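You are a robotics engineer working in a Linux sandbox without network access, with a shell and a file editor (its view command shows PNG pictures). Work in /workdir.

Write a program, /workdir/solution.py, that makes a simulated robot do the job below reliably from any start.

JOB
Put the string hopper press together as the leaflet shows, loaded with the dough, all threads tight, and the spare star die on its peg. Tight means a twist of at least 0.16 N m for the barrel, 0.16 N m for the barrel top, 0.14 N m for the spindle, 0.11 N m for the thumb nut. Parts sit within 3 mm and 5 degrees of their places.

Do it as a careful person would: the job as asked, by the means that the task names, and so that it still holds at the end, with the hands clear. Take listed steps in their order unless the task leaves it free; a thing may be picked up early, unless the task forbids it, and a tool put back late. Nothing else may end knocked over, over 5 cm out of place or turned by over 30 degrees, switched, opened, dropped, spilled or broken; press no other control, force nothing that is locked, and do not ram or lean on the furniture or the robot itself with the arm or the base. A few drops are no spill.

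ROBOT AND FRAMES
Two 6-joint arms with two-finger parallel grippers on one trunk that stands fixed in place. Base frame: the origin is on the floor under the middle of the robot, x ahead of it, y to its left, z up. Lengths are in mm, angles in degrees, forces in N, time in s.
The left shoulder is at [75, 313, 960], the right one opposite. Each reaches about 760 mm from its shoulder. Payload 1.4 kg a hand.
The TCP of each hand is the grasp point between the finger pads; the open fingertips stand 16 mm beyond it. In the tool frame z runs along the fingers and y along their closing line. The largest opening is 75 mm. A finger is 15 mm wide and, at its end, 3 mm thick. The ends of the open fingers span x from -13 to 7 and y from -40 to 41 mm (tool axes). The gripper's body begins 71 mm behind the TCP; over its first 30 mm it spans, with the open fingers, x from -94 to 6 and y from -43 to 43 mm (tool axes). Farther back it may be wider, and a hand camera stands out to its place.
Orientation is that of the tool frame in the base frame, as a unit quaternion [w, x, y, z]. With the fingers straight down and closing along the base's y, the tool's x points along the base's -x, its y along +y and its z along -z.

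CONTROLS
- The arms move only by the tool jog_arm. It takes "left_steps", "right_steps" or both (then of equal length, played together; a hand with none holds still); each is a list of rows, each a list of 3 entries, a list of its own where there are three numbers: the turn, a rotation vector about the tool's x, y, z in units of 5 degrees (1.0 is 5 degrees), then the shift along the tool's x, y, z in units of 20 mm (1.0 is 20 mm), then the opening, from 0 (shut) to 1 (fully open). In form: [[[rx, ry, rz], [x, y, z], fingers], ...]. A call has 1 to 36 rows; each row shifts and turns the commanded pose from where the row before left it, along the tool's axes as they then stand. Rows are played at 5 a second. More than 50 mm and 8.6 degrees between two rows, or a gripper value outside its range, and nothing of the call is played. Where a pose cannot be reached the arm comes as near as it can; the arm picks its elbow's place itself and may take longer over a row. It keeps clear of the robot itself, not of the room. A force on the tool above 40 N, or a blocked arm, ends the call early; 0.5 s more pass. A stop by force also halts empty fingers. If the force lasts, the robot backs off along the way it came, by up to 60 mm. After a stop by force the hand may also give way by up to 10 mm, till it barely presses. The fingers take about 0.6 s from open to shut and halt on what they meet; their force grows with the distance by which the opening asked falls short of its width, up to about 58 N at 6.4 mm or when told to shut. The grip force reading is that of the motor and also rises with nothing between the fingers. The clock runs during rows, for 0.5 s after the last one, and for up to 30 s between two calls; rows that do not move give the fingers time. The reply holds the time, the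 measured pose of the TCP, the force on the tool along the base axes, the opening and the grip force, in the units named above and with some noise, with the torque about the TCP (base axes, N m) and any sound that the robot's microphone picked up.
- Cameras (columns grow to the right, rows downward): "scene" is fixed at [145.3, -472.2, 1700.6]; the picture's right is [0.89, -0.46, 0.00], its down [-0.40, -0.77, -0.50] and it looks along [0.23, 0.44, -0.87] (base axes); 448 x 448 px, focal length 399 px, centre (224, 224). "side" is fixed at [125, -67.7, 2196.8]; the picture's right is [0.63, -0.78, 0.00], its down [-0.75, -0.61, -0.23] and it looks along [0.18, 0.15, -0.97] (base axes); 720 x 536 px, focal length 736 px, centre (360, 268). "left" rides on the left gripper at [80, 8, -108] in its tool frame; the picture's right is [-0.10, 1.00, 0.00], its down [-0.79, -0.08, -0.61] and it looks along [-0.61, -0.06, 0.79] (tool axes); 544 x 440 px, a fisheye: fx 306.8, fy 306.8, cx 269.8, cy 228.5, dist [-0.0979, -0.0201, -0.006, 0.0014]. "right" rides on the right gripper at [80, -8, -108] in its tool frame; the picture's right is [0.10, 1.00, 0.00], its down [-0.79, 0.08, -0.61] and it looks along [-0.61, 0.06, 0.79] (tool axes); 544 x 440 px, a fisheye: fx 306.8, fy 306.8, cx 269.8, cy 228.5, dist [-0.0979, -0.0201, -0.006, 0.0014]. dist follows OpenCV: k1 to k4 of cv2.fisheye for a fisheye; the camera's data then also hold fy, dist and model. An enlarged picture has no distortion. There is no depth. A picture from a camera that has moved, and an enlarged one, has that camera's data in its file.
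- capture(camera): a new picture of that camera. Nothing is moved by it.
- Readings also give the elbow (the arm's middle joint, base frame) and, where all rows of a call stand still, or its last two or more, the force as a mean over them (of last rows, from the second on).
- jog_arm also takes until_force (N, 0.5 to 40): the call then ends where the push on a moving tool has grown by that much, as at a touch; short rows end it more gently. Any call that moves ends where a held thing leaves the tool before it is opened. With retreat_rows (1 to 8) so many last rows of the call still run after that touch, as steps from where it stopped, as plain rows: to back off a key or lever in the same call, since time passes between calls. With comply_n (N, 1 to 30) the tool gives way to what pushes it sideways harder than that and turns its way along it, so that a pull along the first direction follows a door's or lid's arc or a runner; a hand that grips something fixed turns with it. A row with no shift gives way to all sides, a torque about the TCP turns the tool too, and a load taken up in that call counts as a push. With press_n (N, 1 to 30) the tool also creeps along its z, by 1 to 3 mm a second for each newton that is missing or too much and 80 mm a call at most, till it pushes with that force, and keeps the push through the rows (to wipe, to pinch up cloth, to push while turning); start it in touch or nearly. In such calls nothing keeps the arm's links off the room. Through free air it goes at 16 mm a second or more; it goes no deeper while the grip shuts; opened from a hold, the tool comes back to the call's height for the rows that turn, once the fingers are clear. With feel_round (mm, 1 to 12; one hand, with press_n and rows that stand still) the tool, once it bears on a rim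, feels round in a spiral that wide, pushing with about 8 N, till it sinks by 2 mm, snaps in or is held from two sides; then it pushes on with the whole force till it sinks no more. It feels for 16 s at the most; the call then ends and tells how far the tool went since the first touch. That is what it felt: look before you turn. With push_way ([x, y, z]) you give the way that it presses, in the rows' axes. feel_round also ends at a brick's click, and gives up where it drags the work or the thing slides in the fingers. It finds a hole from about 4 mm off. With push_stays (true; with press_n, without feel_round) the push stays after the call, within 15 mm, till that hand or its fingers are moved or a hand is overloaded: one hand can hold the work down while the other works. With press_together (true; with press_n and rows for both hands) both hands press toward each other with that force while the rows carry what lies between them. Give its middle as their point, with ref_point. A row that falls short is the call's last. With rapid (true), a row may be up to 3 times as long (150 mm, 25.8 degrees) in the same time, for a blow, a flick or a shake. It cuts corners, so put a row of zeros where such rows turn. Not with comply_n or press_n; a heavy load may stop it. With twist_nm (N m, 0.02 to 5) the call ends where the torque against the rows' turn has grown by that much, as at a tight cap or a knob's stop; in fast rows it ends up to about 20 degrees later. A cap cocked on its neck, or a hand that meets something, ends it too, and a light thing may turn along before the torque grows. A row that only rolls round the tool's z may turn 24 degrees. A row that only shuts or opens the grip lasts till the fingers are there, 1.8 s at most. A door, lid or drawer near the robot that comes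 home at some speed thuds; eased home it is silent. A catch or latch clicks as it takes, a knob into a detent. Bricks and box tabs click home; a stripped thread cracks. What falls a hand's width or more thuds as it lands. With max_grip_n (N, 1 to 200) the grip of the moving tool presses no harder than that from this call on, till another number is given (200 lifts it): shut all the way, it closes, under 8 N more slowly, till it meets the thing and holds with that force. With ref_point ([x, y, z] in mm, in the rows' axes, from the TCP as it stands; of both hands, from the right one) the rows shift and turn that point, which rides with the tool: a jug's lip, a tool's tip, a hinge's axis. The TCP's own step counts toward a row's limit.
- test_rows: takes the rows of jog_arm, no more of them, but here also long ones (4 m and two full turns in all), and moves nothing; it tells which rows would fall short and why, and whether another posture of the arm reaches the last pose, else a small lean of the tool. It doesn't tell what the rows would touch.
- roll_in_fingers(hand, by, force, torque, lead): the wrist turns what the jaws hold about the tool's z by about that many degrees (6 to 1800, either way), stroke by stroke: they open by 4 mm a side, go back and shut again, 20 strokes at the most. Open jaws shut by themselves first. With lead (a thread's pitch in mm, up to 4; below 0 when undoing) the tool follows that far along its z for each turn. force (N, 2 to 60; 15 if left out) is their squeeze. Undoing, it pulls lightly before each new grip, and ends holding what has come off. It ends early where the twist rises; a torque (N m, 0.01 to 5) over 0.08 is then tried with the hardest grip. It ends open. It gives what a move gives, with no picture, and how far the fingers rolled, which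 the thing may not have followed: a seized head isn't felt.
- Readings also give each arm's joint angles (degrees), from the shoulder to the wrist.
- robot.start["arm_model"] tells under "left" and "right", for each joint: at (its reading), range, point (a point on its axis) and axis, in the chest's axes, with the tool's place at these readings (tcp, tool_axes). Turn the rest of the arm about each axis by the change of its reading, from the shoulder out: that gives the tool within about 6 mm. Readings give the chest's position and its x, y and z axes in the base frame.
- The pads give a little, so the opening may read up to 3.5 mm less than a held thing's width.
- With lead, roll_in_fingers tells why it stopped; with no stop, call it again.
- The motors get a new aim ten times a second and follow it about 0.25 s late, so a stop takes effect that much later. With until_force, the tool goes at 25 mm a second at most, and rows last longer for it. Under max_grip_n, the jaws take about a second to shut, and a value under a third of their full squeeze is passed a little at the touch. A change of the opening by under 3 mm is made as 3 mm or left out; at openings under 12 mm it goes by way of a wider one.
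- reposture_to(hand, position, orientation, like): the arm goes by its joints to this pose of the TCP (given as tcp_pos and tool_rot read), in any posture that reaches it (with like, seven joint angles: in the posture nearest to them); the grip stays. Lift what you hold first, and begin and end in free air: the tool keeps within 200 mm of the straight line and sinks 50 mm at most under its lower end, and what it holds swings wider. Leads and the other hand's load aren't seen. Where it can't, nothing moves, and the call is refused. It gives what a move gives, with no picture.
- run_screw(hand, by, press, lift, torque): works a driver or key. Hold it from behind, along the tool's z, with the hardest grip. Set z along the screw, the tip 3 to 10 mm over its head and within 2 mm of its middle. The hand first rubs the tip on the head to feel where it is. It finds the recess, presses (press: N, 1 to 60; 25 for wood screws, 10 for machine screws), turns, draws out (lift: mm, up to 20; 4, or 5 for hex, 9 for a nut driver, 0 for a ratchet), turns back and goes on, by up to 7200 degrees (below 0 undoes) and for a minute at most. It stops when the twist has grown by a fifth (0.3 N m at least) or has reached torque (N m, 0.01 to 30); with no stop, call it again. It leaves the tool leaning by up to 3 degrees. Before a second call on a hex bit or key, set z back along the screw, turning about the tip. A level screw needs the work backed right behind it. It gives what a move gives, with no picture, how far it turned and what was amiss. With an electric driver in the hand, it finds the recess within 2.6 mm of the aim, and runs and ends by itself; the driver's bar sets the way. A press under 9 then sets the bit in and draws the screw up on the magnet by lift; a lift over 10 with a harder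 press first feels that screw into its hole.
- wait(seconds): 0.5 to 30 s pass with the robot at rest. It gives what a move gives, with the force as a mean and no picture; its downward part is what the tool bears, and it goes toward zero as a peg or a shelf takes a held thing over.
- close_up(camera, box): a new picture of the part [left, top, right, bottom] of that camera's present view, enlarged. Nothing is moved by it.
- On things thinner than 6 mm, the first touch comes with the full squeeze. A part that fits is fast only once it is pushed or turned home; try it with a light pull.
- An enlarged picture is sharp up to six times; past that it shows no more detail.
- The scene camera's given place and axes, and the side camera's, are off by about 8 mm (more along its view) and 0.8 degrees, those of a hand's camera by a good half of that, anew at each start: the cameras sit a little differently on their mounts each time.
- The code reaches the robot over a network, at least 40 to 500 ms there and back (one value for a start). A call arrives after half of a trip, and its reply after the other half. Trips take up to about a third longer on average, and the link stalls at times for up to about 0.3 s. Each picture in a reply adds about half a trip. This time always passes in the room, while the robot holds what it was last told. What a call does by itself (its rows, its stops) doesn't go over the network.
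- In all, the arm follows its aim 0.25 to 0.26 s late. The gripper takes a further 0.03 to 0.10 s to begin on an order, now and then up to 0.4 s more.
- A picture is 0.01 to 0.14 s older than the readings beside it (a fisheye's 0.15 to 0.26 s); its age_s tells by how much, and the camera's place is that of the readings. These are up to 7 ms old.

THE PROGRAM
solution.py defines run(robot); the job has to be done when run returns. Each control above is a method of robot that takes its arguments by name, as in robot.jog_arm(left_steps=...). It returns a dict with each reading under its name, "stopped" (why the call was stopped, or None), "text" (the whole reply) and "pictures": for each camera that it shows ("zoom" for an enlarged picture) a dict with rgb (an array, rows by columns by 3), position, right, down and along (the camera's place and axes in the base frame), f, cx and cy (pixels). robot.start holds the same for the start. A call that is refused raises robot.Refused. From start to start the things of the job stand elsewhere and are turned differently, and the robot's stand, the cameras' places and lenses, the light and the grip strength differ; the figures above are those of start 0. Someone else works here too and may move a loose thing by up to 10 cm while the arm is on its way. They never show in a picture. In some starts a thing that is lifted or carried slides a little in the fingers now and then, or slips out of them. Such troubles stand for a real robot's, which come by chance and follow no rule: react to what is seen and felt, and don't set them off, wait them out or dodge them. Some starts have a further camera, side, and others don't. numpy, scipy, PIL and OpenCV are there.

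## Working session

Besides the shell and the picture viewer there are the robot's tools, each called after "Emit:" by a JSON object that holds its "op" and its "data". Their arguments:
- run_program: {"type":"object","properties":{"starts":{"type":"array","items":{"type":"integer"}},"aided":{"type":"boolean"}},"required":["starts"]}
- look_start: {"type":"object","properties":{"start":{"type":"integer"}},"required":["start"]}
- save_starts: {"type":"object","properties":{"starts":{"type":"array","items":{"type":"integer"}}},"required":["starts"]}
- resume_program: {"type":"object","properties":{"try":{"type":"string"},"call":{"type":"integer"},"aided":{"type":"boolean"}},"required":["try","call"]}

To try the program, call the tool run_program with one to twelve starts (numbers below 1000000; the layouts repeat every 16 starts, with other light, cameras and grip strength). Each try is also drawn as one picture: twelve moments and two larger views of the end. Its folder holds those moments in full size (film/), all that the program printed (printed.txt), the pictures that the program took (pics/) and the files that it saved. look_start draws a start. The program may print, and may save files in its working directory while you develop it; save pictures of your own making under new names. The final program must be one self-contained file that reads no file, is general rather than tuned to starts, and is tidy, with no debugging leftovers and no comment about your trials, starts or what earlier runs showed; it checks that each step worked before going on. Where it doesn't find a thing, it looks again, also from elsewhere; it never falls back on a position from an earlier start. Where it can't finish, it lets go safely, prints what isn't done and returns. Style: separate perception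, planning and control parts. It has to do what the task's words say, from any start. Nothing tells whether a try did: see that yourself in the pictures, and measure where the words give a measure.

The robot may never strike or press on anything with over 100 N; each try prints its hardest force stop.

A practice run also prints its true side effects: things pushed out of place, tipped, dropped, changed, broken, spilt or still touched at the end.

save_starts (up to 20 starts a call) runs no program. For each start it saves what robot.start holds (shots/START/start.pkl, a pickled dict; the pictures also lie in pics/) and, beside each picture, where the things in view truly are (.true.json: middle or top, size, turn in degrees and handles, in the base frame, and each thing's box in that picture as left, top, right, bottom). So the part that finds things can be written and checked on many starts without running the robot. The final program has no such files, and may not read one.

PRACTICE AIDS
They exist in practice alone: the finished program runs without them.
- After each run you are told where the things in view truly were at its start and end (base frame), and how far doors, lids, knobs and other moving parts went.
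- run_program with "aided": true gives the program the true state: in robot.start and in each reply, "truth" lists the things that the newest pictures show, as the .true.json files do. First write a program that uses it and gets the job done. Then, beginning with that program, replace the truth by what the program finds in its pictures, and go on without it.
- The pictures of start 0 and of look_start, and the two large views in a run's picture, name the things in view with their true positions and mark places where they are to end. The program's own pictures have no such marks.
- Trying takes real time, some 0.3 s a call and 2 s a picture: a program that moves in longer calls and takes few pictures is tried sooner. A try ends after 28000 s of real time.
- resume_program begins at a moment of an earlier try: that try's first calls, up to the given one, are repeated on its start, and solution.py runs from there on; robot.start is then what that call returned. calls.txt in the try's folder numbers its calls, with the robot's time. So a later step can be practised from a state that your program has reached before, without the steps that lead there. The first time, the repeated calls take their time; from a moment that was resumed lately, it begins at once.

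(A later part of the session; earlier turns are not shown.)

```bash
cd /workdir; cat src/50_arm.py
```

```text
# ======================================================================
# Control: one arm with its hand and camera
# ======================================================================

ROW_SHIFT, ROW_TURN, MOST_ROWS = 48.0, 8.4, 36
# The joints trail their orders: by their friction (degrees), and by their load (N m a degree).
FRICTION = np.array([0.3, 0.75, 0.6, 0.45, 0.4, 0.38])
STIFFNESS = np.array([1.4, 1.4, 1.4, 0.175, 0.175, 0.175])
SHOULDER, WRIST, ROLL = 1, [3, 4], 5


def tool_reading(reply, side):
    w, x, y, z = reply[f"{side}_tool_rot"]
    return pose(reply[f"{side}_tcp_pos"], Rotation.from_quat((x, y, z, w)).as_matrix())


class Arm:
    """Drives an arm by joint angles as they read, and knows where that puts its hand."""

    def __init__(self, robot, side, reckoner):
        self.robot, self.side, self.reckoner = robot, side, reckoner
        self.chain = reckoner.chains[side]
        self.lens = robot.start["pictures"][side]
        self.mount = inverse(tool_reading(robot.start, side)) @ camera_pose(self.lens)
        self.joints = self.read_joints(robot.start)
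        self.order = self.joints.copy()
        self.gap = self.asked_gap = min(robot.start[f"{side}_finger_gap"], FULL_GAP)
        self.play, self.twist = np.zeros(6), 0.0
        self.held = None                        # the part in the hand
        self.first_hold = self.hold = None      # its pose in tool axes, as taken and as last seen

    # Where the hand is

    def read_joints(self, reply):
        rough = np.array(reply[f"{self.side}_joint angles"], float)[self.chain.used]
        fine = solve_joints(self.chain.forward, tool_reading(reply, self.side), rough)
        return rough if fine is None else fine

    def forward(self, joints):
        return self.reckoner.forward(self.side, joints, self.play)

    @property
    def tool(self):
        return self.forward(self.joints)[0]

    @property
    def foot(self):
        return self.chain.points[0]

    def load(self):
        """The held part where it is now."""
        return Group(held_shapes(self.held, round(self.gap, 1)), self.tool @ self.hold)

    def lead(self, joints, force=(0, 0, 0)):
        """How far the orders must lead the joints to bear the held part and to exert a force."""
        levers = np.degrees(self.chain.forward(joints)[1][:3]) / 1000
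        return (force + UP * (self.held.weight if self.held else 0.0)) @ levers / STIFFNESS

    @property
    def ease(self):
        """The orders under which the joints stay where they are, with no strain."""
        return self.joints + self.lead(self.joints)

    # Its camera

    def place_view(self, view):
        view.pose = self.tool @ self.mount
        view.screens = [Group(hand_shapes(self.gap), self.tool)]
        if self.held:
            view.screens.append(self.load())
        return view

    def look(self, points=None):
        """The camera's whole picture, or an enlarged one that shows these points."""
        if points is not None:
            lens = View(self.lens, self.tool @ self.mount)
            pixels = np.clip(lens.project(points), 0, (lens.width, lens.height))
            half = max(np.ptp(pixels, axis=0).max() / 2, 45)
            middle = (pixels.min(0) + pixels.max(0)) / 2
            if half < 150 and norm(middle - lens.centre) + half < 270:
                corners = np.clip([middle - half, middle + half], 0, (lens.width, lens.height))
                reply = self.robot.close_up(camera=self.side, box=[int(c) for c in corners.ravel()])
                return self.place_view(View(reply["pictures"]["zoom"]))
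        return self.place_view(View(self.robot.capture(camera=self.side)["pictures"][self.side]))

    # Its motions

    def rows_for(self, orders):
        rows, last, now = [], self.order, self.chain.forward(self.order)[0]
        for order in orders:
            step = difference(self.chain.forward(order)[0], now)
            count = 1 + int(max(norm(step[:3]) / ROW_SHIFT, norm(step[3:]) / ROW_TURN))
            for between in np.linspace(last, order, count + 1)[1:]:
                then = self.chain.forward(between)[0]
                step, now = inverse(now) @ then, then
                rows.append((between, [(rotation_vector(step) / 5).tolist(),
                                       (step[:3, 3] / 20).tolist(), self.asked_gap / FULL_GAP]))
            last = order
        return rows

    def send(self, orders, rest=2, **options):
        """Plays joint orders, a row each, and then rests. Returns why it was stopped, if so."""
        orders = np.clip([*orders, *[orders[-1]] * rest], self.chain.low + 3, self.chain.high - 3)
        rows = self.rows_for(orders)
        while rows:
            batch, rows = rows[:MOST_ROWS], rows[MOST_ROWS:]
            reply = self.robot.jog_arm(**{f"{self.side}_steps": [row for _, row in batch]}, **options)
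            self.order = batch[-1][0]
            self.note(reply)
            if reply["stopped"] or "out of reach" in reply["text"]:
                self.renew_order()
                return reply["stopped"] or "out of reach"
        return None

    def renew_order(self):
        """After a stop the robot's aim is known only roughly; this sets it to where the arm is."""
        self.order, order = self.joints.copy(), self.ease
        tool = self.chain.forward(order)[0]
        x, y, z, w = Rotation.from_matrix(tool[:3, :3]).as_quat()
        like = np.zeros(7)
        like[self.chain.used] = order
        with suppress(self.robot.Refused):
            reply = self.robot.reposture_to(hand=self.side, position=tool[:3, 3].tolist(),
                                            orientation=[w, x, y, z], like=like.tolist())
            self.order = order
            self.note(reply)

    def note(self, reply):
        before, self.joints = self.joints, self.read_joints(reply)
        self.gap = reply[f"{self.side}_finger_gap"]
        self.twist = reply[f"{self.side}_moment"][2]
        moved = self.joints - before
        pull = np.tanh((self.order - self.ease) / 0.15)
        self.play += (pull - self.play) * ramp(np.abs(moved), 0.1, 0.4)
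        self.reckoner.note_motion(self.side, np.abs(moved).max())

    def follow(self, path, speed=35.0, turning=7.0, **options):
        """Goes through these joint angles, leading the joints by what friction holds back.

        speed and turning are the most for one row.
        """
        path = np.array([self.joints, *path])
        tools = [self.chain.forward(joints)[0] for joints in path]
        steps = np.array([difference(b, a) for a, b in zip(tools, tools[1:])])
        lengths = np.maximum(np.linalg.norm(steps[:, :3], axis=1) / speed,
                             np.linalg.norm(steps[:, 3:], axis=1) / turning) + 1e-6
        ends = np.r_[0, np.cumsum(lengths)]
        count = int(ends[-1]) + 3
        pace = np.minimum(np.minimum(np.arange(count) + 1, count - np.arange(count)), 3)
        marks = np.cumsum(pace) / pace.sum() * ends[-1]
        legs = np.diff(path, axis=0)[np.clip(np.searchsorted(ends, marks) - 1, 0, len(steps) - 1)]
        ways = np.tanh(legs / 0.4)
        stations = np.array([np.interp(marks, ends, column) for column in path.T]).T
        leads = np.array([self.lead(joints) for joints in stations])
        return self.send(stations + leads + FRICTION * ways, **options)

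    def pull(self, path, force):
        """Drags what is gripped through these joint angles; force is a first guess of the drag.

        Ends early if the thing begins to creep out of the fingers.
        """
        strain = self.lead(self.joints, force) + FRICTION * np.tanh((path[0] - self.joints) / 0.4)
        widest = self.gap
        for joints in path:
            stopped = self.send(np.linspace(self.order, joints + strain, 3)[1:], rest=1)
            widest = max(widest, self.gap)
            if stopped or self.gap < widest - 0.9:
                break
            strain = strain + 0.6 * (joints - self.joints)
        self.send(np.linspace(self.order, self.ease, 4)[1:])

    def relax(self):
        """Takes the strain off the joints, so that they stay where they are."""
        self.send([self.ease], rest=0)

    def miss(self, goal, tip):
        """The twist that brings a point of the hand (tool axes) to where the tool's goal puts it."""
        tool = self.tool
        return carry_twist(tool[:3, 3], apply(tool, tip)) @ difference(goal, tool)

    def rates(self, tip):
        """The twist of a point of the hand (tool axes) for a degree of each joint."""
        tool, rates = self.forward(self.joints)[:2]
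        return carry_twist(tool[:3, 3], apply(tool, tip)) @ rates

    def settle(self, goal, tip, across=0.5, height=1.5, lean=1.5, rounds=12):
        """Brings a point of the hand to its goal in small steps, by as few joints as will do.

        A joint that sticks is led further each time. Tells if the goal was reached.
        """
        extra, last = np.zeros(6), np.ones(6)
        for _ in range(rounds):
            miss, rates, change = self.miss(goal, tip), self.rates(tip), np.zeros(6)
            if norm(miss[:2]) > 5 + across or abs(miss[2]) > 4 + height or norm(miss[3:]) > lean:
                change = np.linalg.solve(rates, miss)
            elif abs(miss[2]) > height:
                change[[SHOULDER, *WRIST]] = np.linalg.solve(rates[:3, [SHOULDER, *WRIST]], miss[:3])
            elif norm(miss[:2]) > across:
                change[WRIST] = np.linalg.solve(rates[:2, WRIST], miss[:2])
            else:
                return True
            way = np.sign(change) * (np.abs(change) > 0.15 * min(across, 1))
            extra, before = extra * (way == last), self.joints
            order = self.ease + change * np.abs(way) + way * (0.7 * FRICTION + extra)
            self.send([np.where((way == 0) & (last == 0), self.order, order)], rest=1)
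            extra = (extra + np.maximum(0.3 * FRICTION, 0.15)) * (np.abs(self.joints - before) < 0.5 * np.abs(change))
            last = way
        return False

    def sinking(self, tip):
        """How a point of the hand moves for a millimetre's descent by the shoulder alone, and
        the degrees which that takes."""
        way = self.rates(tip)[:3, SHOULDER]
        return way / -way[2], 1 / -way[2]

    def sink(self, depth):
        """Lowers the hand by the shoulder alone: the other joints stick, so it stays in line."""
        turn = depth * self.sinking(FINGERTIP)[1]
        first, last = self.ease, self.ease
        last[SHOULDER] += turn + np.sign(turn) * FRICTION[SHOULDER]
        return self.send(np.linspace(first, last, 2 + int(norm(last - first) / 0.25)))

    def swing(self, tools, push=0.0, **options):
        """Goes through poses that lie a row apart, bearing down with a force."""
        path = [self.joints]
        for tool in tools:
            path.append(reach(self, tool, path[-1], margin=0.5))
            if path[-1] is None:
                raise Trouble("a pose is out of reach")
        ways = np.tanh(np.diff(path[1:], axis=0) / 0.4)
        return self.send([joints + self.lead(joints, -UP * push) + FRICTION * way
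                          for joints, way in zip(path[2:], ways)], **options)

    def set_gap(self, gap, squeeze=None):
        self.asked_gap = float(np.clip(gap, 0, FULL_GAP))
        self.send([self.order], **({"max_grip_n": squeeze} if squeeze else {}))

    def grip(self, kind):
        """Closes the fingers on a part. Tells if they feel it."""
        self.set_gap(kind.width - kind.bite, kind.squeeze)
        return self.feels(kind)

    def feels(self, kind):
        return self.asked_gap + 2 < self.gap < kind.width + 2.5
```

```bash
cd /workdir; sed -n 1,420p src/60_job.py
```

```text
# ======================================================================
# Control: the job
# ======================================================================

# Looks at the stand from which an arm learns its errors: distance, turn, tilt and roll.
LESSONS = ((290, 0, 10, 0), (250, 55, 5, 0), (330, 25, 30, 12), (250, -55, 5, 0),
           (330, -25, 30, -12), (220, 0, 20, 0))
# Places to look for parts from: ahead, aside of the stand's first place, and the hand's turn.
SURVEY_SPOTS = ((470, 265, 0), (470, 200, 25), (520, 320, -25), (380, 265, 0), (400, 60, 0))
# The tray on which each part is looked for first.
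TRAYS = {kind: "left" if kind in (STAR_DIE, BRASS_DIE, DOUGH, TOP) else "right" for kind in PARTS}
ATTEMPTS = 6
DRAG = 11.0             # about what it takes to slide the stand
SCREW_PUSH = 2.0
LAST_STRETCH = 45.0     # the end of a thread, which is turned in small steps
FIRM_TWIST = 1.8 * max(kind.tight for kind in PARTS)


class Job:
    def __init__(self, robot):
        self.robot = robot
        chest = pose(robot.start["chest position"])
        reckoner = Reckoner({side: Chain(robot.start["arm_model"][side], chest) for side in SIDES})
        self.arms = {side: Arm(robot, side, reckoner) for side in SIDES}
        self.world = World(reckoner)
        self.middle = 0.0       # the y of the stand as it was found, between the two trays
        self.parked = set()

    # Getting about

    def travel(self, arm, joints):
        """Takes the arm through free air to a posture."""
        if joints is None:
            raise Trouble("a pose is out of reach")
        self.parked.discard(arm)
        self.check(arm.follow(free_path(self.world, arm, joints)))

    def slide(self, arm, goal, speed=12.0, **options):
        """Takes the hand straight to a pose."""
        self.check(arm.follow(straight_path(arm, goal), speed, **options))

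    @staticmethod
    def check(stopped):
        if stopped:
            raise Trouble(f"a move was stopped: {stopped}")

    def park(self, arm):
        yaw = 25 * np.sign(arm.foot[1])
        tip = arm.foot * (1, 1, 0) + 270 * heading(yaw) + UP * (self.world.table + 230)
        if arm not in self.parked:
            self.travel(arm, reach(arm, hand_pose(tip, yaw, 10)))
            self.parked.add(arm)

    def make_room(self, arm):
        """Takes the other arm out of this one's way."""
        for other in self.arms.values():
            if other is not arm:
                self.park(other)

    def back_out(self, arm, distance=30.0):
        """Draws the open hand back along its fingers."""
        self.slide(arm, shifted(arm.tool, -distance * arm.tool[:3, 2]))

    # Getting to know the table

    def spot_stand(self):
        """Finds the stand roughly, in the pictures at hand or else from new places."""
        world, pictures = self.world, self.robot.start["pictures"]
        frame = world.find_stand(
            *(View(picture) for name, picture in pictures.items() if name not in SIDES),
            *(arm.place_view(View(pictures[side])) for side, arm in self.arms.items()))
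        for arm in self.arms.values():
            if frame is None:
                self.travel(arm, vantage(world, arm, np.array([480, 0, world.table]), 400))
                frame = world.find_stand(arm.look())
                self.park(arm)
        if frame is None:
            raise Trouble("the stand is not to be seen")
        world.reckoner.put_stand(frame)

    def see_press(self, arm, points, doubted=None, slide=4.0):
        """Looks at the press and corrects the hand's pose by it, searching for it if need be."""
        world = self.world
        view = arm.look(points if not arm.held else np.vstack([points, *arm.load().hulls()]))
        if arm.held and not fit_hold(arm, view, [world.press()]):
            raise Trouble(f"the {arm.held.name} is not to be seen in the hand")
        if world.fix_hand(arm, view, doubted, slide):
            return view
        view = arm.look() if view.dist is None else view
        if world.fix_hand(arm, view, doubted, slide, world.find_stand(view)):
            return view
        raise Trouble("the stand is not to be seen")

    def learn_arm(self, arm):
        """Looks at the stand from several sides, which shows the arm's and the camera's errors."""
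        world, mounted, learnt = self.world, False, 0
        arm.asked_gap = FULL_GAP
        for distance, *stance in LESSONS:
            joints = vantage(world, arm, apply(world.stand, (PLATE[0], 0, 30)), distance, *stance)
            if joints is None:
                continue
            self.travel(arm, joints)
            if not mounted:
                fingers = np.vstack([finger_cut(i, FULL_GAP, side) for i in (0, 1) for side in (-1, 1)])
                mounted = fit_camera_mount(arm, arm.look(apply(arm.tool, 1.2 * fingers)))
            if mounted and not learnt:
                view = arm.look()
                world.fix_hand(arm, view, slide=20, guess=world.find_stand(view))
            if mounted:
                self.see_press(arm, np.vstack(world.press().hulls()), slide=20 if learnt < 3 else 8)
                learnt += 1
        if learnt < 3:
            raise Trouble(f"the {arm.side} arm could not be measured")

    def survey(self, arm, kinds):
        """Looks over the table from one place after another till these parts are found."""
        world, side = self.world, np.sign(arm.foot[1])
        for x, y, turn in SURVEY_SPOTS:
            point = np.array([x, self.middle + side * y, world.table])
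            joints = vantage(world, arm, point, 370, side * turn, tilt=5, below=24)
            if joints is not None:
                self.travel(arm, joints)
                view = arm.look()
                world.map_bare_table(view)
                world.find_parts(view)
                if all(map(world.knows, kinds)):
                    return

    def prepare(self):
        world = self.world
        self.spot_stand()
        self.middle = world.stand[1, 3]
        for arm in self.arms.values():
            self.park(arm)
        for arm in self.arms.values():
            self.learn_arm(arm)
            self.travel(arm, vantage(world, arm, world.stand[:3, 3] - (110, 0, 0), 370, 0, 0, 0, 20))
            world.map_bare_table(arm.look())
            self.survey(arm, [kind for kind in PARTS if TRAYS[kind] == arm.side])
            self.park(arm)

    def drag_stand(self, shift):
        """Takes the stand by its ring and slides it over the table."""
        world = self.world
        target = world.stand[:3, 3] + shift
        arm = min(self.arms.values(), key=lambda arm: norm(arm.foot - world.stand[:3, 3]))
        tip = apply(world.stand, UP * STAND.grip)
        cost, yaw, tilt = min((*best_yaw(world, arm, tip, rate_yaws(arm, tip), tilt, FULL_GAP, 35),
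                               tilt) for tilt in TILTS[2:])
        if yaw is None:
            raise Trouble("the stand cannot be reached")
        arm.asked_gap = FULL_GAP
        self.make_room(arm)
        self.travel(arm, reach(arm, hand_pose(tip + UP * 30, yaw, tilt)))
        self.see_press(arm, around(tip, 70))
        if norm(apply(world.stand, UP * STAND.grip) - tip) > 20:
            raise Trouble("the stand is not where it was")
        # The fingers reach round the ring a little, so that the pull wedges it between them.
        behind = -8 * heading(yaw) * (heading(yaw) @ unit(shift))
        goal = hand_pose(apply(world.stand, UP * STAND.grip) + behind, yaw, tilt)
        self.slide(arm, shifted(goal, UP * 6))
        arm.settle(goal, FINGERTIP, across=2, height=1.5)
        if arm.grip(STAND):
            grasp = inverse(arm.tool) @ world.stand
            shift = (target - world.stand[:3, 3]) * (1, 1, 0)
            arm.pull(straight_path(arm, shifted(arm.tool, shift), 18), DRAG * unit(shift))
            world.reckoner.put_stand(arm.tool @ grasp)
        arm.set_gap(FULL_GAP)
        self.back_out(arm, 40)
        self.see_press(arm, around(apply(world.stand, UP * 40), 90), slide=8)

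    def draw_stand_near(self):
        """Slides the stand toward the robot, where both hands can work on it from above."""
        for _ in range(5):
            shift = plan_drag(self.world, self.arms)
            if shift is None:
                return
            try:
                self.drag_stand(shift)
            except Trouble as trouble:
                print(f"Taking the stand again: {trouble}.")
                self.step_back()

    # Taking a part

    def see_part(self, arm, kind, slide=10.0):
        points = np.vstack(Group(kind.shapes, self.world.loose[kind]).hulls())
        view = arm.look(np.vstack([points + slide + 3, points - slide - 3]))
        if not self.world.fix_part(view, kind, slide):
            self.world.refute(kind)
            raise Trouble(f"the {kind.name} is not where it was")

    def locate(self, kind):
        """Searches the table for a part, on its own tray first."""
        for arm in sorted(self.arms.values(), key=lambda arm: arm.side != TRAYS[kind]):
            if not self.world.knows(kind):
                self.make_room(arm)
                self.survey(arm, [kind])
        if kind not in self.world.loose:
            raise Trouble(f"the {kind.name} is not to be seen")

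    def take(self, kind):
        """Picks a part up, and returns the arm that holds it."""
        world = self.world
        arm, tilt, yaw = plan_grasp(world, self.arms.values(), kind)
        self.make_room(arm)

        def grasp(above=0.0):
            return hand_pose(apply(world.loose[kind], UP * (grip_height(kind, tilt) + above)), yaw, tilt)

        arm.asked_gap = open_gap(kind)
        self.travel(arm, reach(arm, grasp(hover_height(kind))))
        self.see_part(arm, kind)
        arm.settle(grasp(hover_height(kind)), FINGERTIP, across=3, height=8, lean=3)
        self.slide(arm, grasp(1.0))
        for _ in range(3):
            arm.settle(grasp(), FINGERTIP, across=1.3, height=kind.leeway, rounds=8)
            self.see_part(arm, kind, slide=3)
            miss = arm.miss(grasp(), FINGERTIP)
            if norm(miss[:2]) < 2.0 and abs(miss[2]) < kind.leeway + 0.5:
                break
        if not arm.grip(kind):
            raise Trouble(f"the fingers did not close on the {kind.name}")
        hold = inverse(arm.tool) @ pose(world.remove(kind)[:3, 3], UP * hand_yaw(arm.tool))
        hold[1, 3] -= apply(hold, UP * kind.grip)[1]
        arm.held, arm.hold, arm.first_hold = kind, hold, hold
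        self.slide(arm, shifted(arm.tool, UP * (35 if kind.holder else 18)))
        return arm

    # Bringing it to its seat

    def over_seat(self, kind, level):
        """The point over a part's seat at this height from the table."""
        return apply(self.world.stand, (*kind.seat[:2], level))

    def level(self, arm):
        """The height of the held part's underside from the table."""
        return arm.load().position[2] - self.world.table

    def bring(self, arm, yaw):
        """Carries the part to some way over its mouth, and looks at the two."""
        kind = arm.held
        self.travel(arm, reach(arm, carrying_pose(arm, self.over_seat(kind, kind.mouth + RISE), yaw)))
        self.see_press(arm, around(self.over_seat(kind, kind.mouth - 20), 70))

    def line_up(self, arm, yaw, mouth, above=4.0, falling=False):
        """Holds the part so that sinking, or falling, takes it to a mouth. Tells if it is so."""
        kind, spot = arm.held, self.over_seat(arm.held, mouth)

        def goal(level):
            way = -UP if falling else arm.sinking(arm.hold[:3, 3])[0]
            return carrying_pose(arm, self.over_seat(kind, mouth) - way * (level - mouth), yaw)

        if abs(self.level(arm) - mouth - above) > 3:
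            self.slide(arm, goal(mouth + above + 1))
        for _ in range(5):
            arm.settle(goal(mouth + above), arm.hold[:3, 3], across=2.5, height=1.8, rounds=6)
            arm.settle(goal(self.level(arm)), arm.hold[:3, 3], 0.75 * kind.play, 3, 3, rounds=8)
            self.see_press(arm, around(spot, 50), slide=0)
            miss = arm.miss(goal(self.level(arm)), arm.hold[:3, 3])
            if norm(miss[:2]) < kind.play or (self.level(arm) < mouth - 1 and not falling):
                return True
        return False

    def enter(self, arm, yaw, mouth, depth):
        """Lowers the part by some depth into or over a mouth, again and again till it goes."""
        kind, spot = arm.held, self.over_seat(arm.held, mouth)
        for _ in range(6):
            self.line_up(arm, yaw, mouth)
            self.check(arm.sink(self.level(arm) - mouth + depth + 1.5))
            self.see_press(arm, around(spot, 50), slide=0)
            if self.level(arm) < mouth - 0.45 * depth:
                return
            self.check(arm.sink(-4))
        raise Trouble(f"the {kind.name} does not go in")

    def put_in(self, arm, yaw):
        """Takes the part from over its mouth down to where it is let go or its thread begins."""
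        kind = arm.held
        if kind is BRASS_DIE:
            # The fingers cannot follow it into its recess, so it falls the last little way.
            over_tips = (arm.load().position - apply(arm.tool, FINGERTIP))[2]
            if not self.line_up(arm, yaw, kind.mouth + max(over_tips, 0), 2.5, falling=True):
                raise Trouble(f"the {kind.name} does not come to rest over its recess")
            return
        self.enter(arm, yaw, kind.mouth, min(kind.mouth - kind.release, 6))
        if kind is HANDLE:
            self.enter(arm, yaw, SQUARE_MOUTH, SQUARE_MOUTH - kind.release)
        elif self.level(arm) > kind.release + 2.5:
            self.slide(arm, carrying_pose(arm, self.over_seat(kind, kind.release), yaw), speed=6)

    def place(self, arm, shunned):
        """Puts the held part in, starts its thread if it has one, and lets go."""
        world, kind = self.world, arm.held
        tilt = hand_tilt(carrying_pose(arm, arm.load().position, hand_yaw(arm.tool)))
        yaw = plan_seating(world, arm, kind, tilt, shunned)[1]
        if yaw is None:
            raise Trouble(f"the {kind.name} cannot be brought to its place")
        shunned.append(yaw)
        self.bring(arm, yaw)
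        self.put_in(arm, yaw)
        level = self.start_thread(arm) if kind.pitch else kind.seat[2]
        facing = yaw_of(inverse(world.stand) @ arm.load().pose)
        world.fitted[kind] = upright(*kind.seat[:2], level, facing)
        arm.held = None
        arm.set_gap(kind.width + 10)
        self.back_out(arm)

    def confirm(self, arm, kind):
        """Looks whether a part that was let go lies in its seat, from other sides if in doubt."""
        world, point = self.world, self.over_seat(kind, kind.release)
        for turn in (None, 30, -30):
            if turn:
                self.travel(arm, vantage(world, arm, point, 240, turn, below=6))
            frame, seated = world.find_in_seat(self.see_press(arm, around(point, 60), kind), kind)
            if seated:
                return
        self.doubt(kind, frame)

    def doubt(self, kind, miss):
        del self.world.fitted[kind]
        raise Trouble(f"the {kind.name} is not in its seat")

    # Threads

    def turn(self, arm, aim, angle, pitch=0.0, push=0.0, **options):
        """Turns the hand about the press's axis, from the pose it aims at, along a thread.

        Returns the new aim and the angle that was turned, which is less after a stop.
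        """
        def screwed(by):
            return shifted(turned(aim, UP * by, self.world.stand[:3, 3]), UP * by * pitch / 360)

        angles = np.linspace(0, angle, 2 + int(abs(angle) / 8))
        if arm.swing([screwed(by) for by in angles], push, **options):
            angle = angle / 2 + wrap(hand_yaw(arm.tool) - hand_yaw(aim) - angle / 2)
        return screwed(angle), angle

    def start_thread(self, arm):
        """Gives the held part its first stroke. Returns the height at which that leaves it."""
        kind = arm.held
        aim = carrying_pose(arm, self.over_seat(kind, kind.release), hand_yaw(arm.tool))
        stroke = max(stroke_range(self.world, arm, aim)[0], -LONGEST_STROKE)
        angle = self.turn(arm, aim, stroke, kind.pitch, SCREW_PUSH, twist_nm=0.15)[1]
        if not arm.feels(kind) or angle > 0.5 * stroke:
            raise Trouble(f"the {kind.name} does not take its thread")
        arm.relax()
        return kind.release + angle * kind.pitch / 360

    def grip_point(self, kind):
        return apply(self.world.stand @ self.world.fitted[kind], UP * kind.grip)

    def see_thread(self, arm, kind):
        view = self.see_press(arm, around(self.grip_point(kind) - UP * 20, 60), kind)
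        if not self.world.fix_height(view, kind):
            self.doubt(kind, None)

    def grip_anew(self, arm, kind, yaw, tilt, look):
        """Turns the open hand round a part on its thread to a bearing, and grips the part."""
        tip = self.grip_point(kind) + UP * 3 * (kind is NUT)
        now = hand_yaw(arm.tool), hand_tilt(arm.tool)
        change = np.array([wrap(yaw - now[0] - 90) + 90, tilt - now[1]])
        shares = np.linspace(0, 1, 2 + int(norm(change) / 8))
        self.check(arm.swing([hand_pose(tip, *(now + share * change)) for share in shares]))
        if look:
            self.see_thread(arm, kind)
        arm.settle(hand_pose(self.grip_point(kind), yaw, tilt), FINGERTIP, across=2.5,
                   height=kind.leeway + 1, lean=3, rounds=4)
        if not arm.grip(kind):
            raise Trouble(f"the fingers did not close on the {kind.name}")

    def tighten(self, arm, kind, stroke, idle):
        """Turns on in small steps till the twist is firm, or as firm as grip and stand allow.

        idle is what the twist reads in free turning. Tells if the part is tight.
        """
        aim, twists = arm.tool, [0.0]
        while stroke < 0:
            aim, angle = self.turn(arm, aim, -4 if twists[-1] < 0.06 else -2, kind.pitch)
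            stroke -= min(angle, -1)
            twists.append(arm.twist - idle)
            reached = np.convolve(twists, (0.5, 0.5), "valid")
            yielding = len(reached) > 8 and reached[-6:].max() < reached[:-6].max() + 0.02
            if reached[-1] > FIRM_TWIST or (yielding and reached.max() > 1.3 * kind.tight):
                self.turn(arm, aim, 1.5, kind.pitch)
                return True
        return False

    def screw_home(self, kind):
        """Turns a part down its thread stroke by stroke with the nearer arm, and tightens it."""
        world, frame = self.world, self.world.fitted[kind]
        arm = min(self.arms.values(), key=lambda arm: norm(arm.foot - world.stand[:3, 3]))
        self.make_room(arm)
        running, tightening = (plan_strokes(world, arm, self.grip_point(kind), wanted)
                               for wanted in (180, 60))
        start = hand_pose(self.grip_point(kind), running[2] - 20, running[0])
        arm.asked_gap = open_gap(kind)
        self.travel(arm, reach(arm, shifted(start, -hover_height(kind) * start[:3, 2])))
        self.see_thread(arm, kind)
        self.slide(arm, hand_pose(self.grip_point(kind) + UP * 2, running[2] - 20, running[0]))
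        idle, tight = [], False
        for count in range(60):
            left = (frame[2, 3] - kind.seat[2]) * 360 / kind.pitch - LAST_STRETCH
            tilt, low, high = running if left > 10 else tightening
            if left <= 10:
                high = min(high, (low + high) / 2 + 40)
            self.grip_anew(arm, kind, high, tilt, look=count % 4 == 3)
            if left > 10:
                stroke = max(low - high, -left)
                angle = self.turn(arm, arm.tool, stroke, kind.pitch, twist_nm=0.15)[1]
                frame[2, 3] += angle * kind.pitch / 360
                if angle == stroke:
                    idle.append(arm.twist)
            else:
                tight = self.tighten(arm, kind, low - high, np.median(idle or [0.08]))
            arm.set_gap(kind.width + 14)
            if tight:
                break
```

```bash
cd /workdir; sed -n 420,500p src/60_job.py; cat dev/hooks.py dev/full.py
```

```text
                break
        else:
            raise Trouble(f"the {kind.name} does not get tight")
        frame[2, 3] = kind.seat[2]
        self.back_out(arm, 20)
        self.confirm(arm, kind)
        if kind is SPINDLE:
            self.read_square(arm)
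        self.back_out(arm, 15)

    def read_square(self, arm):
        """Finds how the spindle's square stands, first roughly and then facing one of its sides."""
        world = self.world
        square = around(apply(world.stand @ world.fitted[SPINDLE], UP * 72), 25)
        world.fix_square(arm.look(square))
        facing = yaw_of(world.stand @ world.fitted[SPINDLE]) - outward(arm, world.stand[:3, 3])
        angle = wrap(outward(arm, world.stand[:3, 3]) + wrap(facing, 90) - hand_yaw(arm.tool))
        self.turn(arm, arm.tool, np.clip(angle, *stroke_range(world, arm, arm.tool)))
        world.fix_square(arm.look(square))

    # The job as a whole

    def step_back(self):
        """Brings the hands into free air after a mishap. A part that is still held stays so."""
        for arm in self.arms.values():
            if arm in self.parked:
                continue
            arm.relax()
            if arm.held and not arm.feels(arm.held):
                arm.held = None
            with suppress(Trouble):
                if arm.held:
                    level = self.level(arm)
                    self.slide(arm, shifted(arm.tool, UP * np.clip(arm.held.mouth + 10 - level, 5, 50)))
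                else:
                    arm.set_gap(max(arm.asked_gap, arm.gap + 10))
                    self.back_out(arm)

    def fit(self, kind):
        """Fits one part, going on from wherever a mishap leaves it."""
        world, shunned = self.world, []
        for attempt in range(1, ATTEMPTS + 1):
            try:
                if kind not in world.fitted:
                    arm = next((arm for arm in self.arms.values() if arm.held), None)
                    if not arm and kind not in world.loose:
                        self.locate(kind)
                    arm = arm or self.take(kind)
                    self.place(arm, shunned)
                    if not kind.pitch:
                        self.confirm(arm, kind)
                if kind.pitch:
                    self.screw_home(kind)
                return
            except Trouble as trouble:
                if attempt == ATTEMPTS:
                    raise
                print(f"Trying the {kind.name} again: {trouble}.")
                self.step_back()

    def withdraw(self):
        self.step_back()
        for arm in self.arms.values():
            with suppress(Trouble):
                self.park(arm)


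def run(robot):
    job, open_parts = Job(robot), list(PARTS)
    try:
        job.prepare()
        job.draw_stand_near()
        while open_parts:
            job.fit(open_parts[0])
            del open_parts[0]
        print("The press is together, and the star die is on its peg.")
    except (Trouble, robot.Refused) as trouble:
        print(f"Stopped: {trouble}. Not done:", ", ".join(kind.name for kind in open_parts))
    job.withdraw()


# ---------------- dev hooks (never part of the final program)
import pickle,time,os,traceback
np.set_printoptions(precision=2,suppress=True,linewidth=170)
LOG=open('dev.log','w',buffering=1);CALLS=[0];PIC=[0];T0=time.time();LAST={};SAVE_RAW=False
def log(*a): print('[%d]'%CALLS[0],*a,file=LOG)
def say(*a): log(*a);print(*a)
class Counting:
    def __init__(s,robot): s._r=robot;s.start=robot.start;s.Refused=robot.Refused
    def __getattr__(s,n):
        f=getattr(s._r,n)
        def g(**k):
            r=f(**k);CALLS[0]+=1;LAST[n]=r
            for t in r.get('truth',[]) if isinstance(r.get('truth'),list) else []: LAST['T'+t['name']]=t
            extra=[l for l in r['text'].split('\n') if not l.startswith(('clock','left_','right_','chest','left joints','right joints','truth'))]
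            if n not in('capture','close_up') and (r.get('stopped') or extra): log('TEXT',n,r.get('stopped'),extra)
            return r
        return g
def overlay(view,bodies):
    im=view.rgb[...,::-1].copy()
    for b in bodies:
        o=Outline(view,b,[x for x in [*view.screens,*bodies] if x is not b])
        if len(o)<1: continue
        _,px,n=o.place();way,w=o.offsets(3)
        for p,a,b in zip(px,way,w):
            cv2.circle(im,tuple(np.round(p*16).astype(int)),12,(255,255,0) if b>0 and abs(a)<1.5 else (255,0,255),-1,cv2.LINE_AA,4)
    return im[::-1,::-1].copy()
_fit=fit_edges
def fit_edges(view,expected,spread,obstacles=(),slide=0.0,reach=8.0,start=None):
    r=_fit(view,expected,spread,obstacles,slide,reach,start)
    import sys
    who=sys._getframe(1).f_code.co_name
    if who=='fit': who='fix_hand'
    if who!='search':
        if not hasattr(view,'n'): view.n=CALLS[0];view.drawn=[]
        view.drawn=[d for d in view.drawn if d[0]!=who]+[(who,Group(expected.shapes,r.pose))]
        sc=view.screens;view.screens=sc[:1];im=overlay(view,[d[1] for d in view.drawn]);view.screens=sc
        cv2.imwrite('v%04d.jpg'%view.n,im,[1,92])
        log('fit',who,'sup %.2f'%r.support,'d',difference(r.pose,expected.pose),'sd',np.diag(r.covariance)**.5)
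    return r
_note=Arm.note
def note(s,reply):
    j0=s.joints;_note(s,reply);import sys
    f=sys._getframe(2);who=f.f_code.co_name+'<'+f.f_back.f_code.co_name
    log(s.side[0],who,'t%.0f'%reply['clock'],'tip',apply(s.tool,FINGERTIP).round(1),'lag',s.order-s.ease,'mv',s.joints-j0,'gap',s.gap,reply[s.side+'_grip_force'],'f',np.array(reply.get(s.side+'_mean force',reply[s.side+'_contact_force'])).round(1),'m',reply[s.side+'_moment'])
Arm.note=note
KINDS={k.name:k for k in (STAND,*PARTS)}
ARMKEYS=('first_hold','mount','joints','order','gap','asked_gap','play','hold','lens')
def dump(job,name):
    w=job.world;r=w.reckoner
    d=dict(calls=CALLS[0],sightings=[(x.kind.name,x.pose,x.score) for x in w.sightings],trust={k.name:v for k,v in w.trust.items()},middle=job.middle,parked=[a.side for a in job.parked],rk=(r.errors,r.covariance,r.stand),fitted={k.name:v for k,v in w.fitted.items()},loose={k.name:v for k,v in w.loose.items()},bare=w.bare,
      arms={h:({k:getattr(a,k) for k in ARMKEYS},a.held and a.held.name) for h,a in job.arms.items()},start={k:v for k,v in job.robot.start.items() if k!='truth'})
    pickle.dump(d,open(name+'.pkl','wb'));log('CHECKPOINT',name,CALLS[0],'real %.0fs'%(time.time()-T0))
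def restore(robot,path):
    d=pickle.load(open(path,'rb'));robot=Counting(robot);robot.start=d['start'];job=Job(robot);w=job.world;r=w.reckoner;CALLS[0]=d['calls']
    r.errors,r.covariance,r.stand=d['rk'];w.fitted={KINDS[k]:v for k,v in d['fitted'].items()};w.loose={KINDS[k]:v for k,v in d['loose'].items()};w.bare=d['bare']
    w.trust={k:d.get('trust',{}).get(k.name,.6) for k in PARTS}
    w.sightings=[Sighting(KINDS[k],p,c) for k,p,c in d.get('sightings',())]
    job.middle=d.get('middle',0);job.parked={job.arms[s] for s in d.get('parked',())}
    for h,(a,held) in d['arms'].items():
        for k,v in a.items():
            if k in ARMKEYS: setattr(job.arms[h],k,v)
        job.arms[h].held=held and KINDS[held]
    return job
TRUE={'stand':'press stand','dough':'dough roll'}
def true(kind):
    t=LAST.get('T'+TRUE.get(kind.name,kind.name));return t and (t['centre'],t['foot_top_z'],t['yaw'],t['tilt'])
def guarded(f):
    def run(robot):
        try: f(robot)
        except Exception: say(*[f"{f.name}:{f.lineno}" for f in traceback.extract_tb(__import__("sys").exc_info()[2])],traceback.format_exc().splitlines()[-1][:200])
    return run
def rel(kind):
    t=true(kind);s=true(STAND)
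    if not t or not s: return 'no truth'
    ring=np.array(s[0][:2])+25*heading(s[2])[:2];seat=ring+kind.seat[0]*heading(s[2])[:2]
    return 'off %s z %d yaw %d tilt %d stand %s %d'%((np.array(t[0][:2])-seat).round(),t[1][0]-720,wrap(t[2]-s[2]),t[3],ring.round(),s[2])
_look=Arm.look;_place=Arm.place_view;JOB=[];RECS=open('looks.pkl','wb')
def record(s,v):
    if not JOB: return
    w=JOB[0].world
    pickle.dump(dict(n=CALLS[0],side=s.side,f=v.f,centre=v.centre,position=list(v.read),pose=v.pose,tool=s.tool,gap=s.gap,held=s.held and s.held.name,hold=s.hold,stand=w.stand,
      fitted={k.name:x for k,x in w.fitted.items()},loose={k.name:x for k,x in w.loose.items()},truth={k[1:]:t for k,t in LAST.items() if k[0]=='T'}),RECS);RECS.flush()
_vinit=View.__init__
def vinit(s,picture,frame=None): _vinit(s,picture,frame);s.read=picture['position']
View.__init__=vinit
def place(s,v): _place(s,v);record(s,v);return v
Arm.place_view=place
_jinit=Job.__init__
def jinit(s,robot): _jinit(s,robot);JOB[:]=[s]
Job.__init__=jinit
def watch(name):
    f=getattr(Job,name)
    def g(s,*a,**k):
        kind=next((x for x in a if isinstance(x,Kind)),None) or next((x.held for x in a if isinstance(x,Arm)),None)
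        try: r=f(s,*a,**k)
        except Trouble as t:
            log('TROUBLE',name,kind and kind.name,t,kind and true(kind));raise
        log('WATCH',name,kind and kind.name,'est z %.1f'%s.world.fitted[kind][2,3] if kind in s.world.fitted else '',kind and rel(kind),r if isinstance(r,(bool,float)) else '')
        if name in('fit','prepare','draw_stand_near','take','place'): dump(s,'cp%04d_%s_%s'%(CALLS[0],name,kind.name.split()[-1] if kind else ''))
        return r
    setattr(Job,name,g)
for _n in ('prepare','draw_stand_near','locate','take','bring','put_in','start_thread','place','confirm','see_thread','tighten','screw_home','fit','step_back'): watch(_n)
_fp=World.find_parts
def fp(s,v):
    _fp(s,v);log('CLAIMS',*['%s %.2f(%d)'%(k.name,s.trust[k],norm(f[:2,3]-true(k)[0][:2]) if true(k) else -1) for k,f in s.loose.items()])
World.find_parts=fp
_run=run
@guarded
def run(robot):
    _run(Counting(robot));say('calls',CALLS[0],'real %.0fs'%(time.time()-T0))
```

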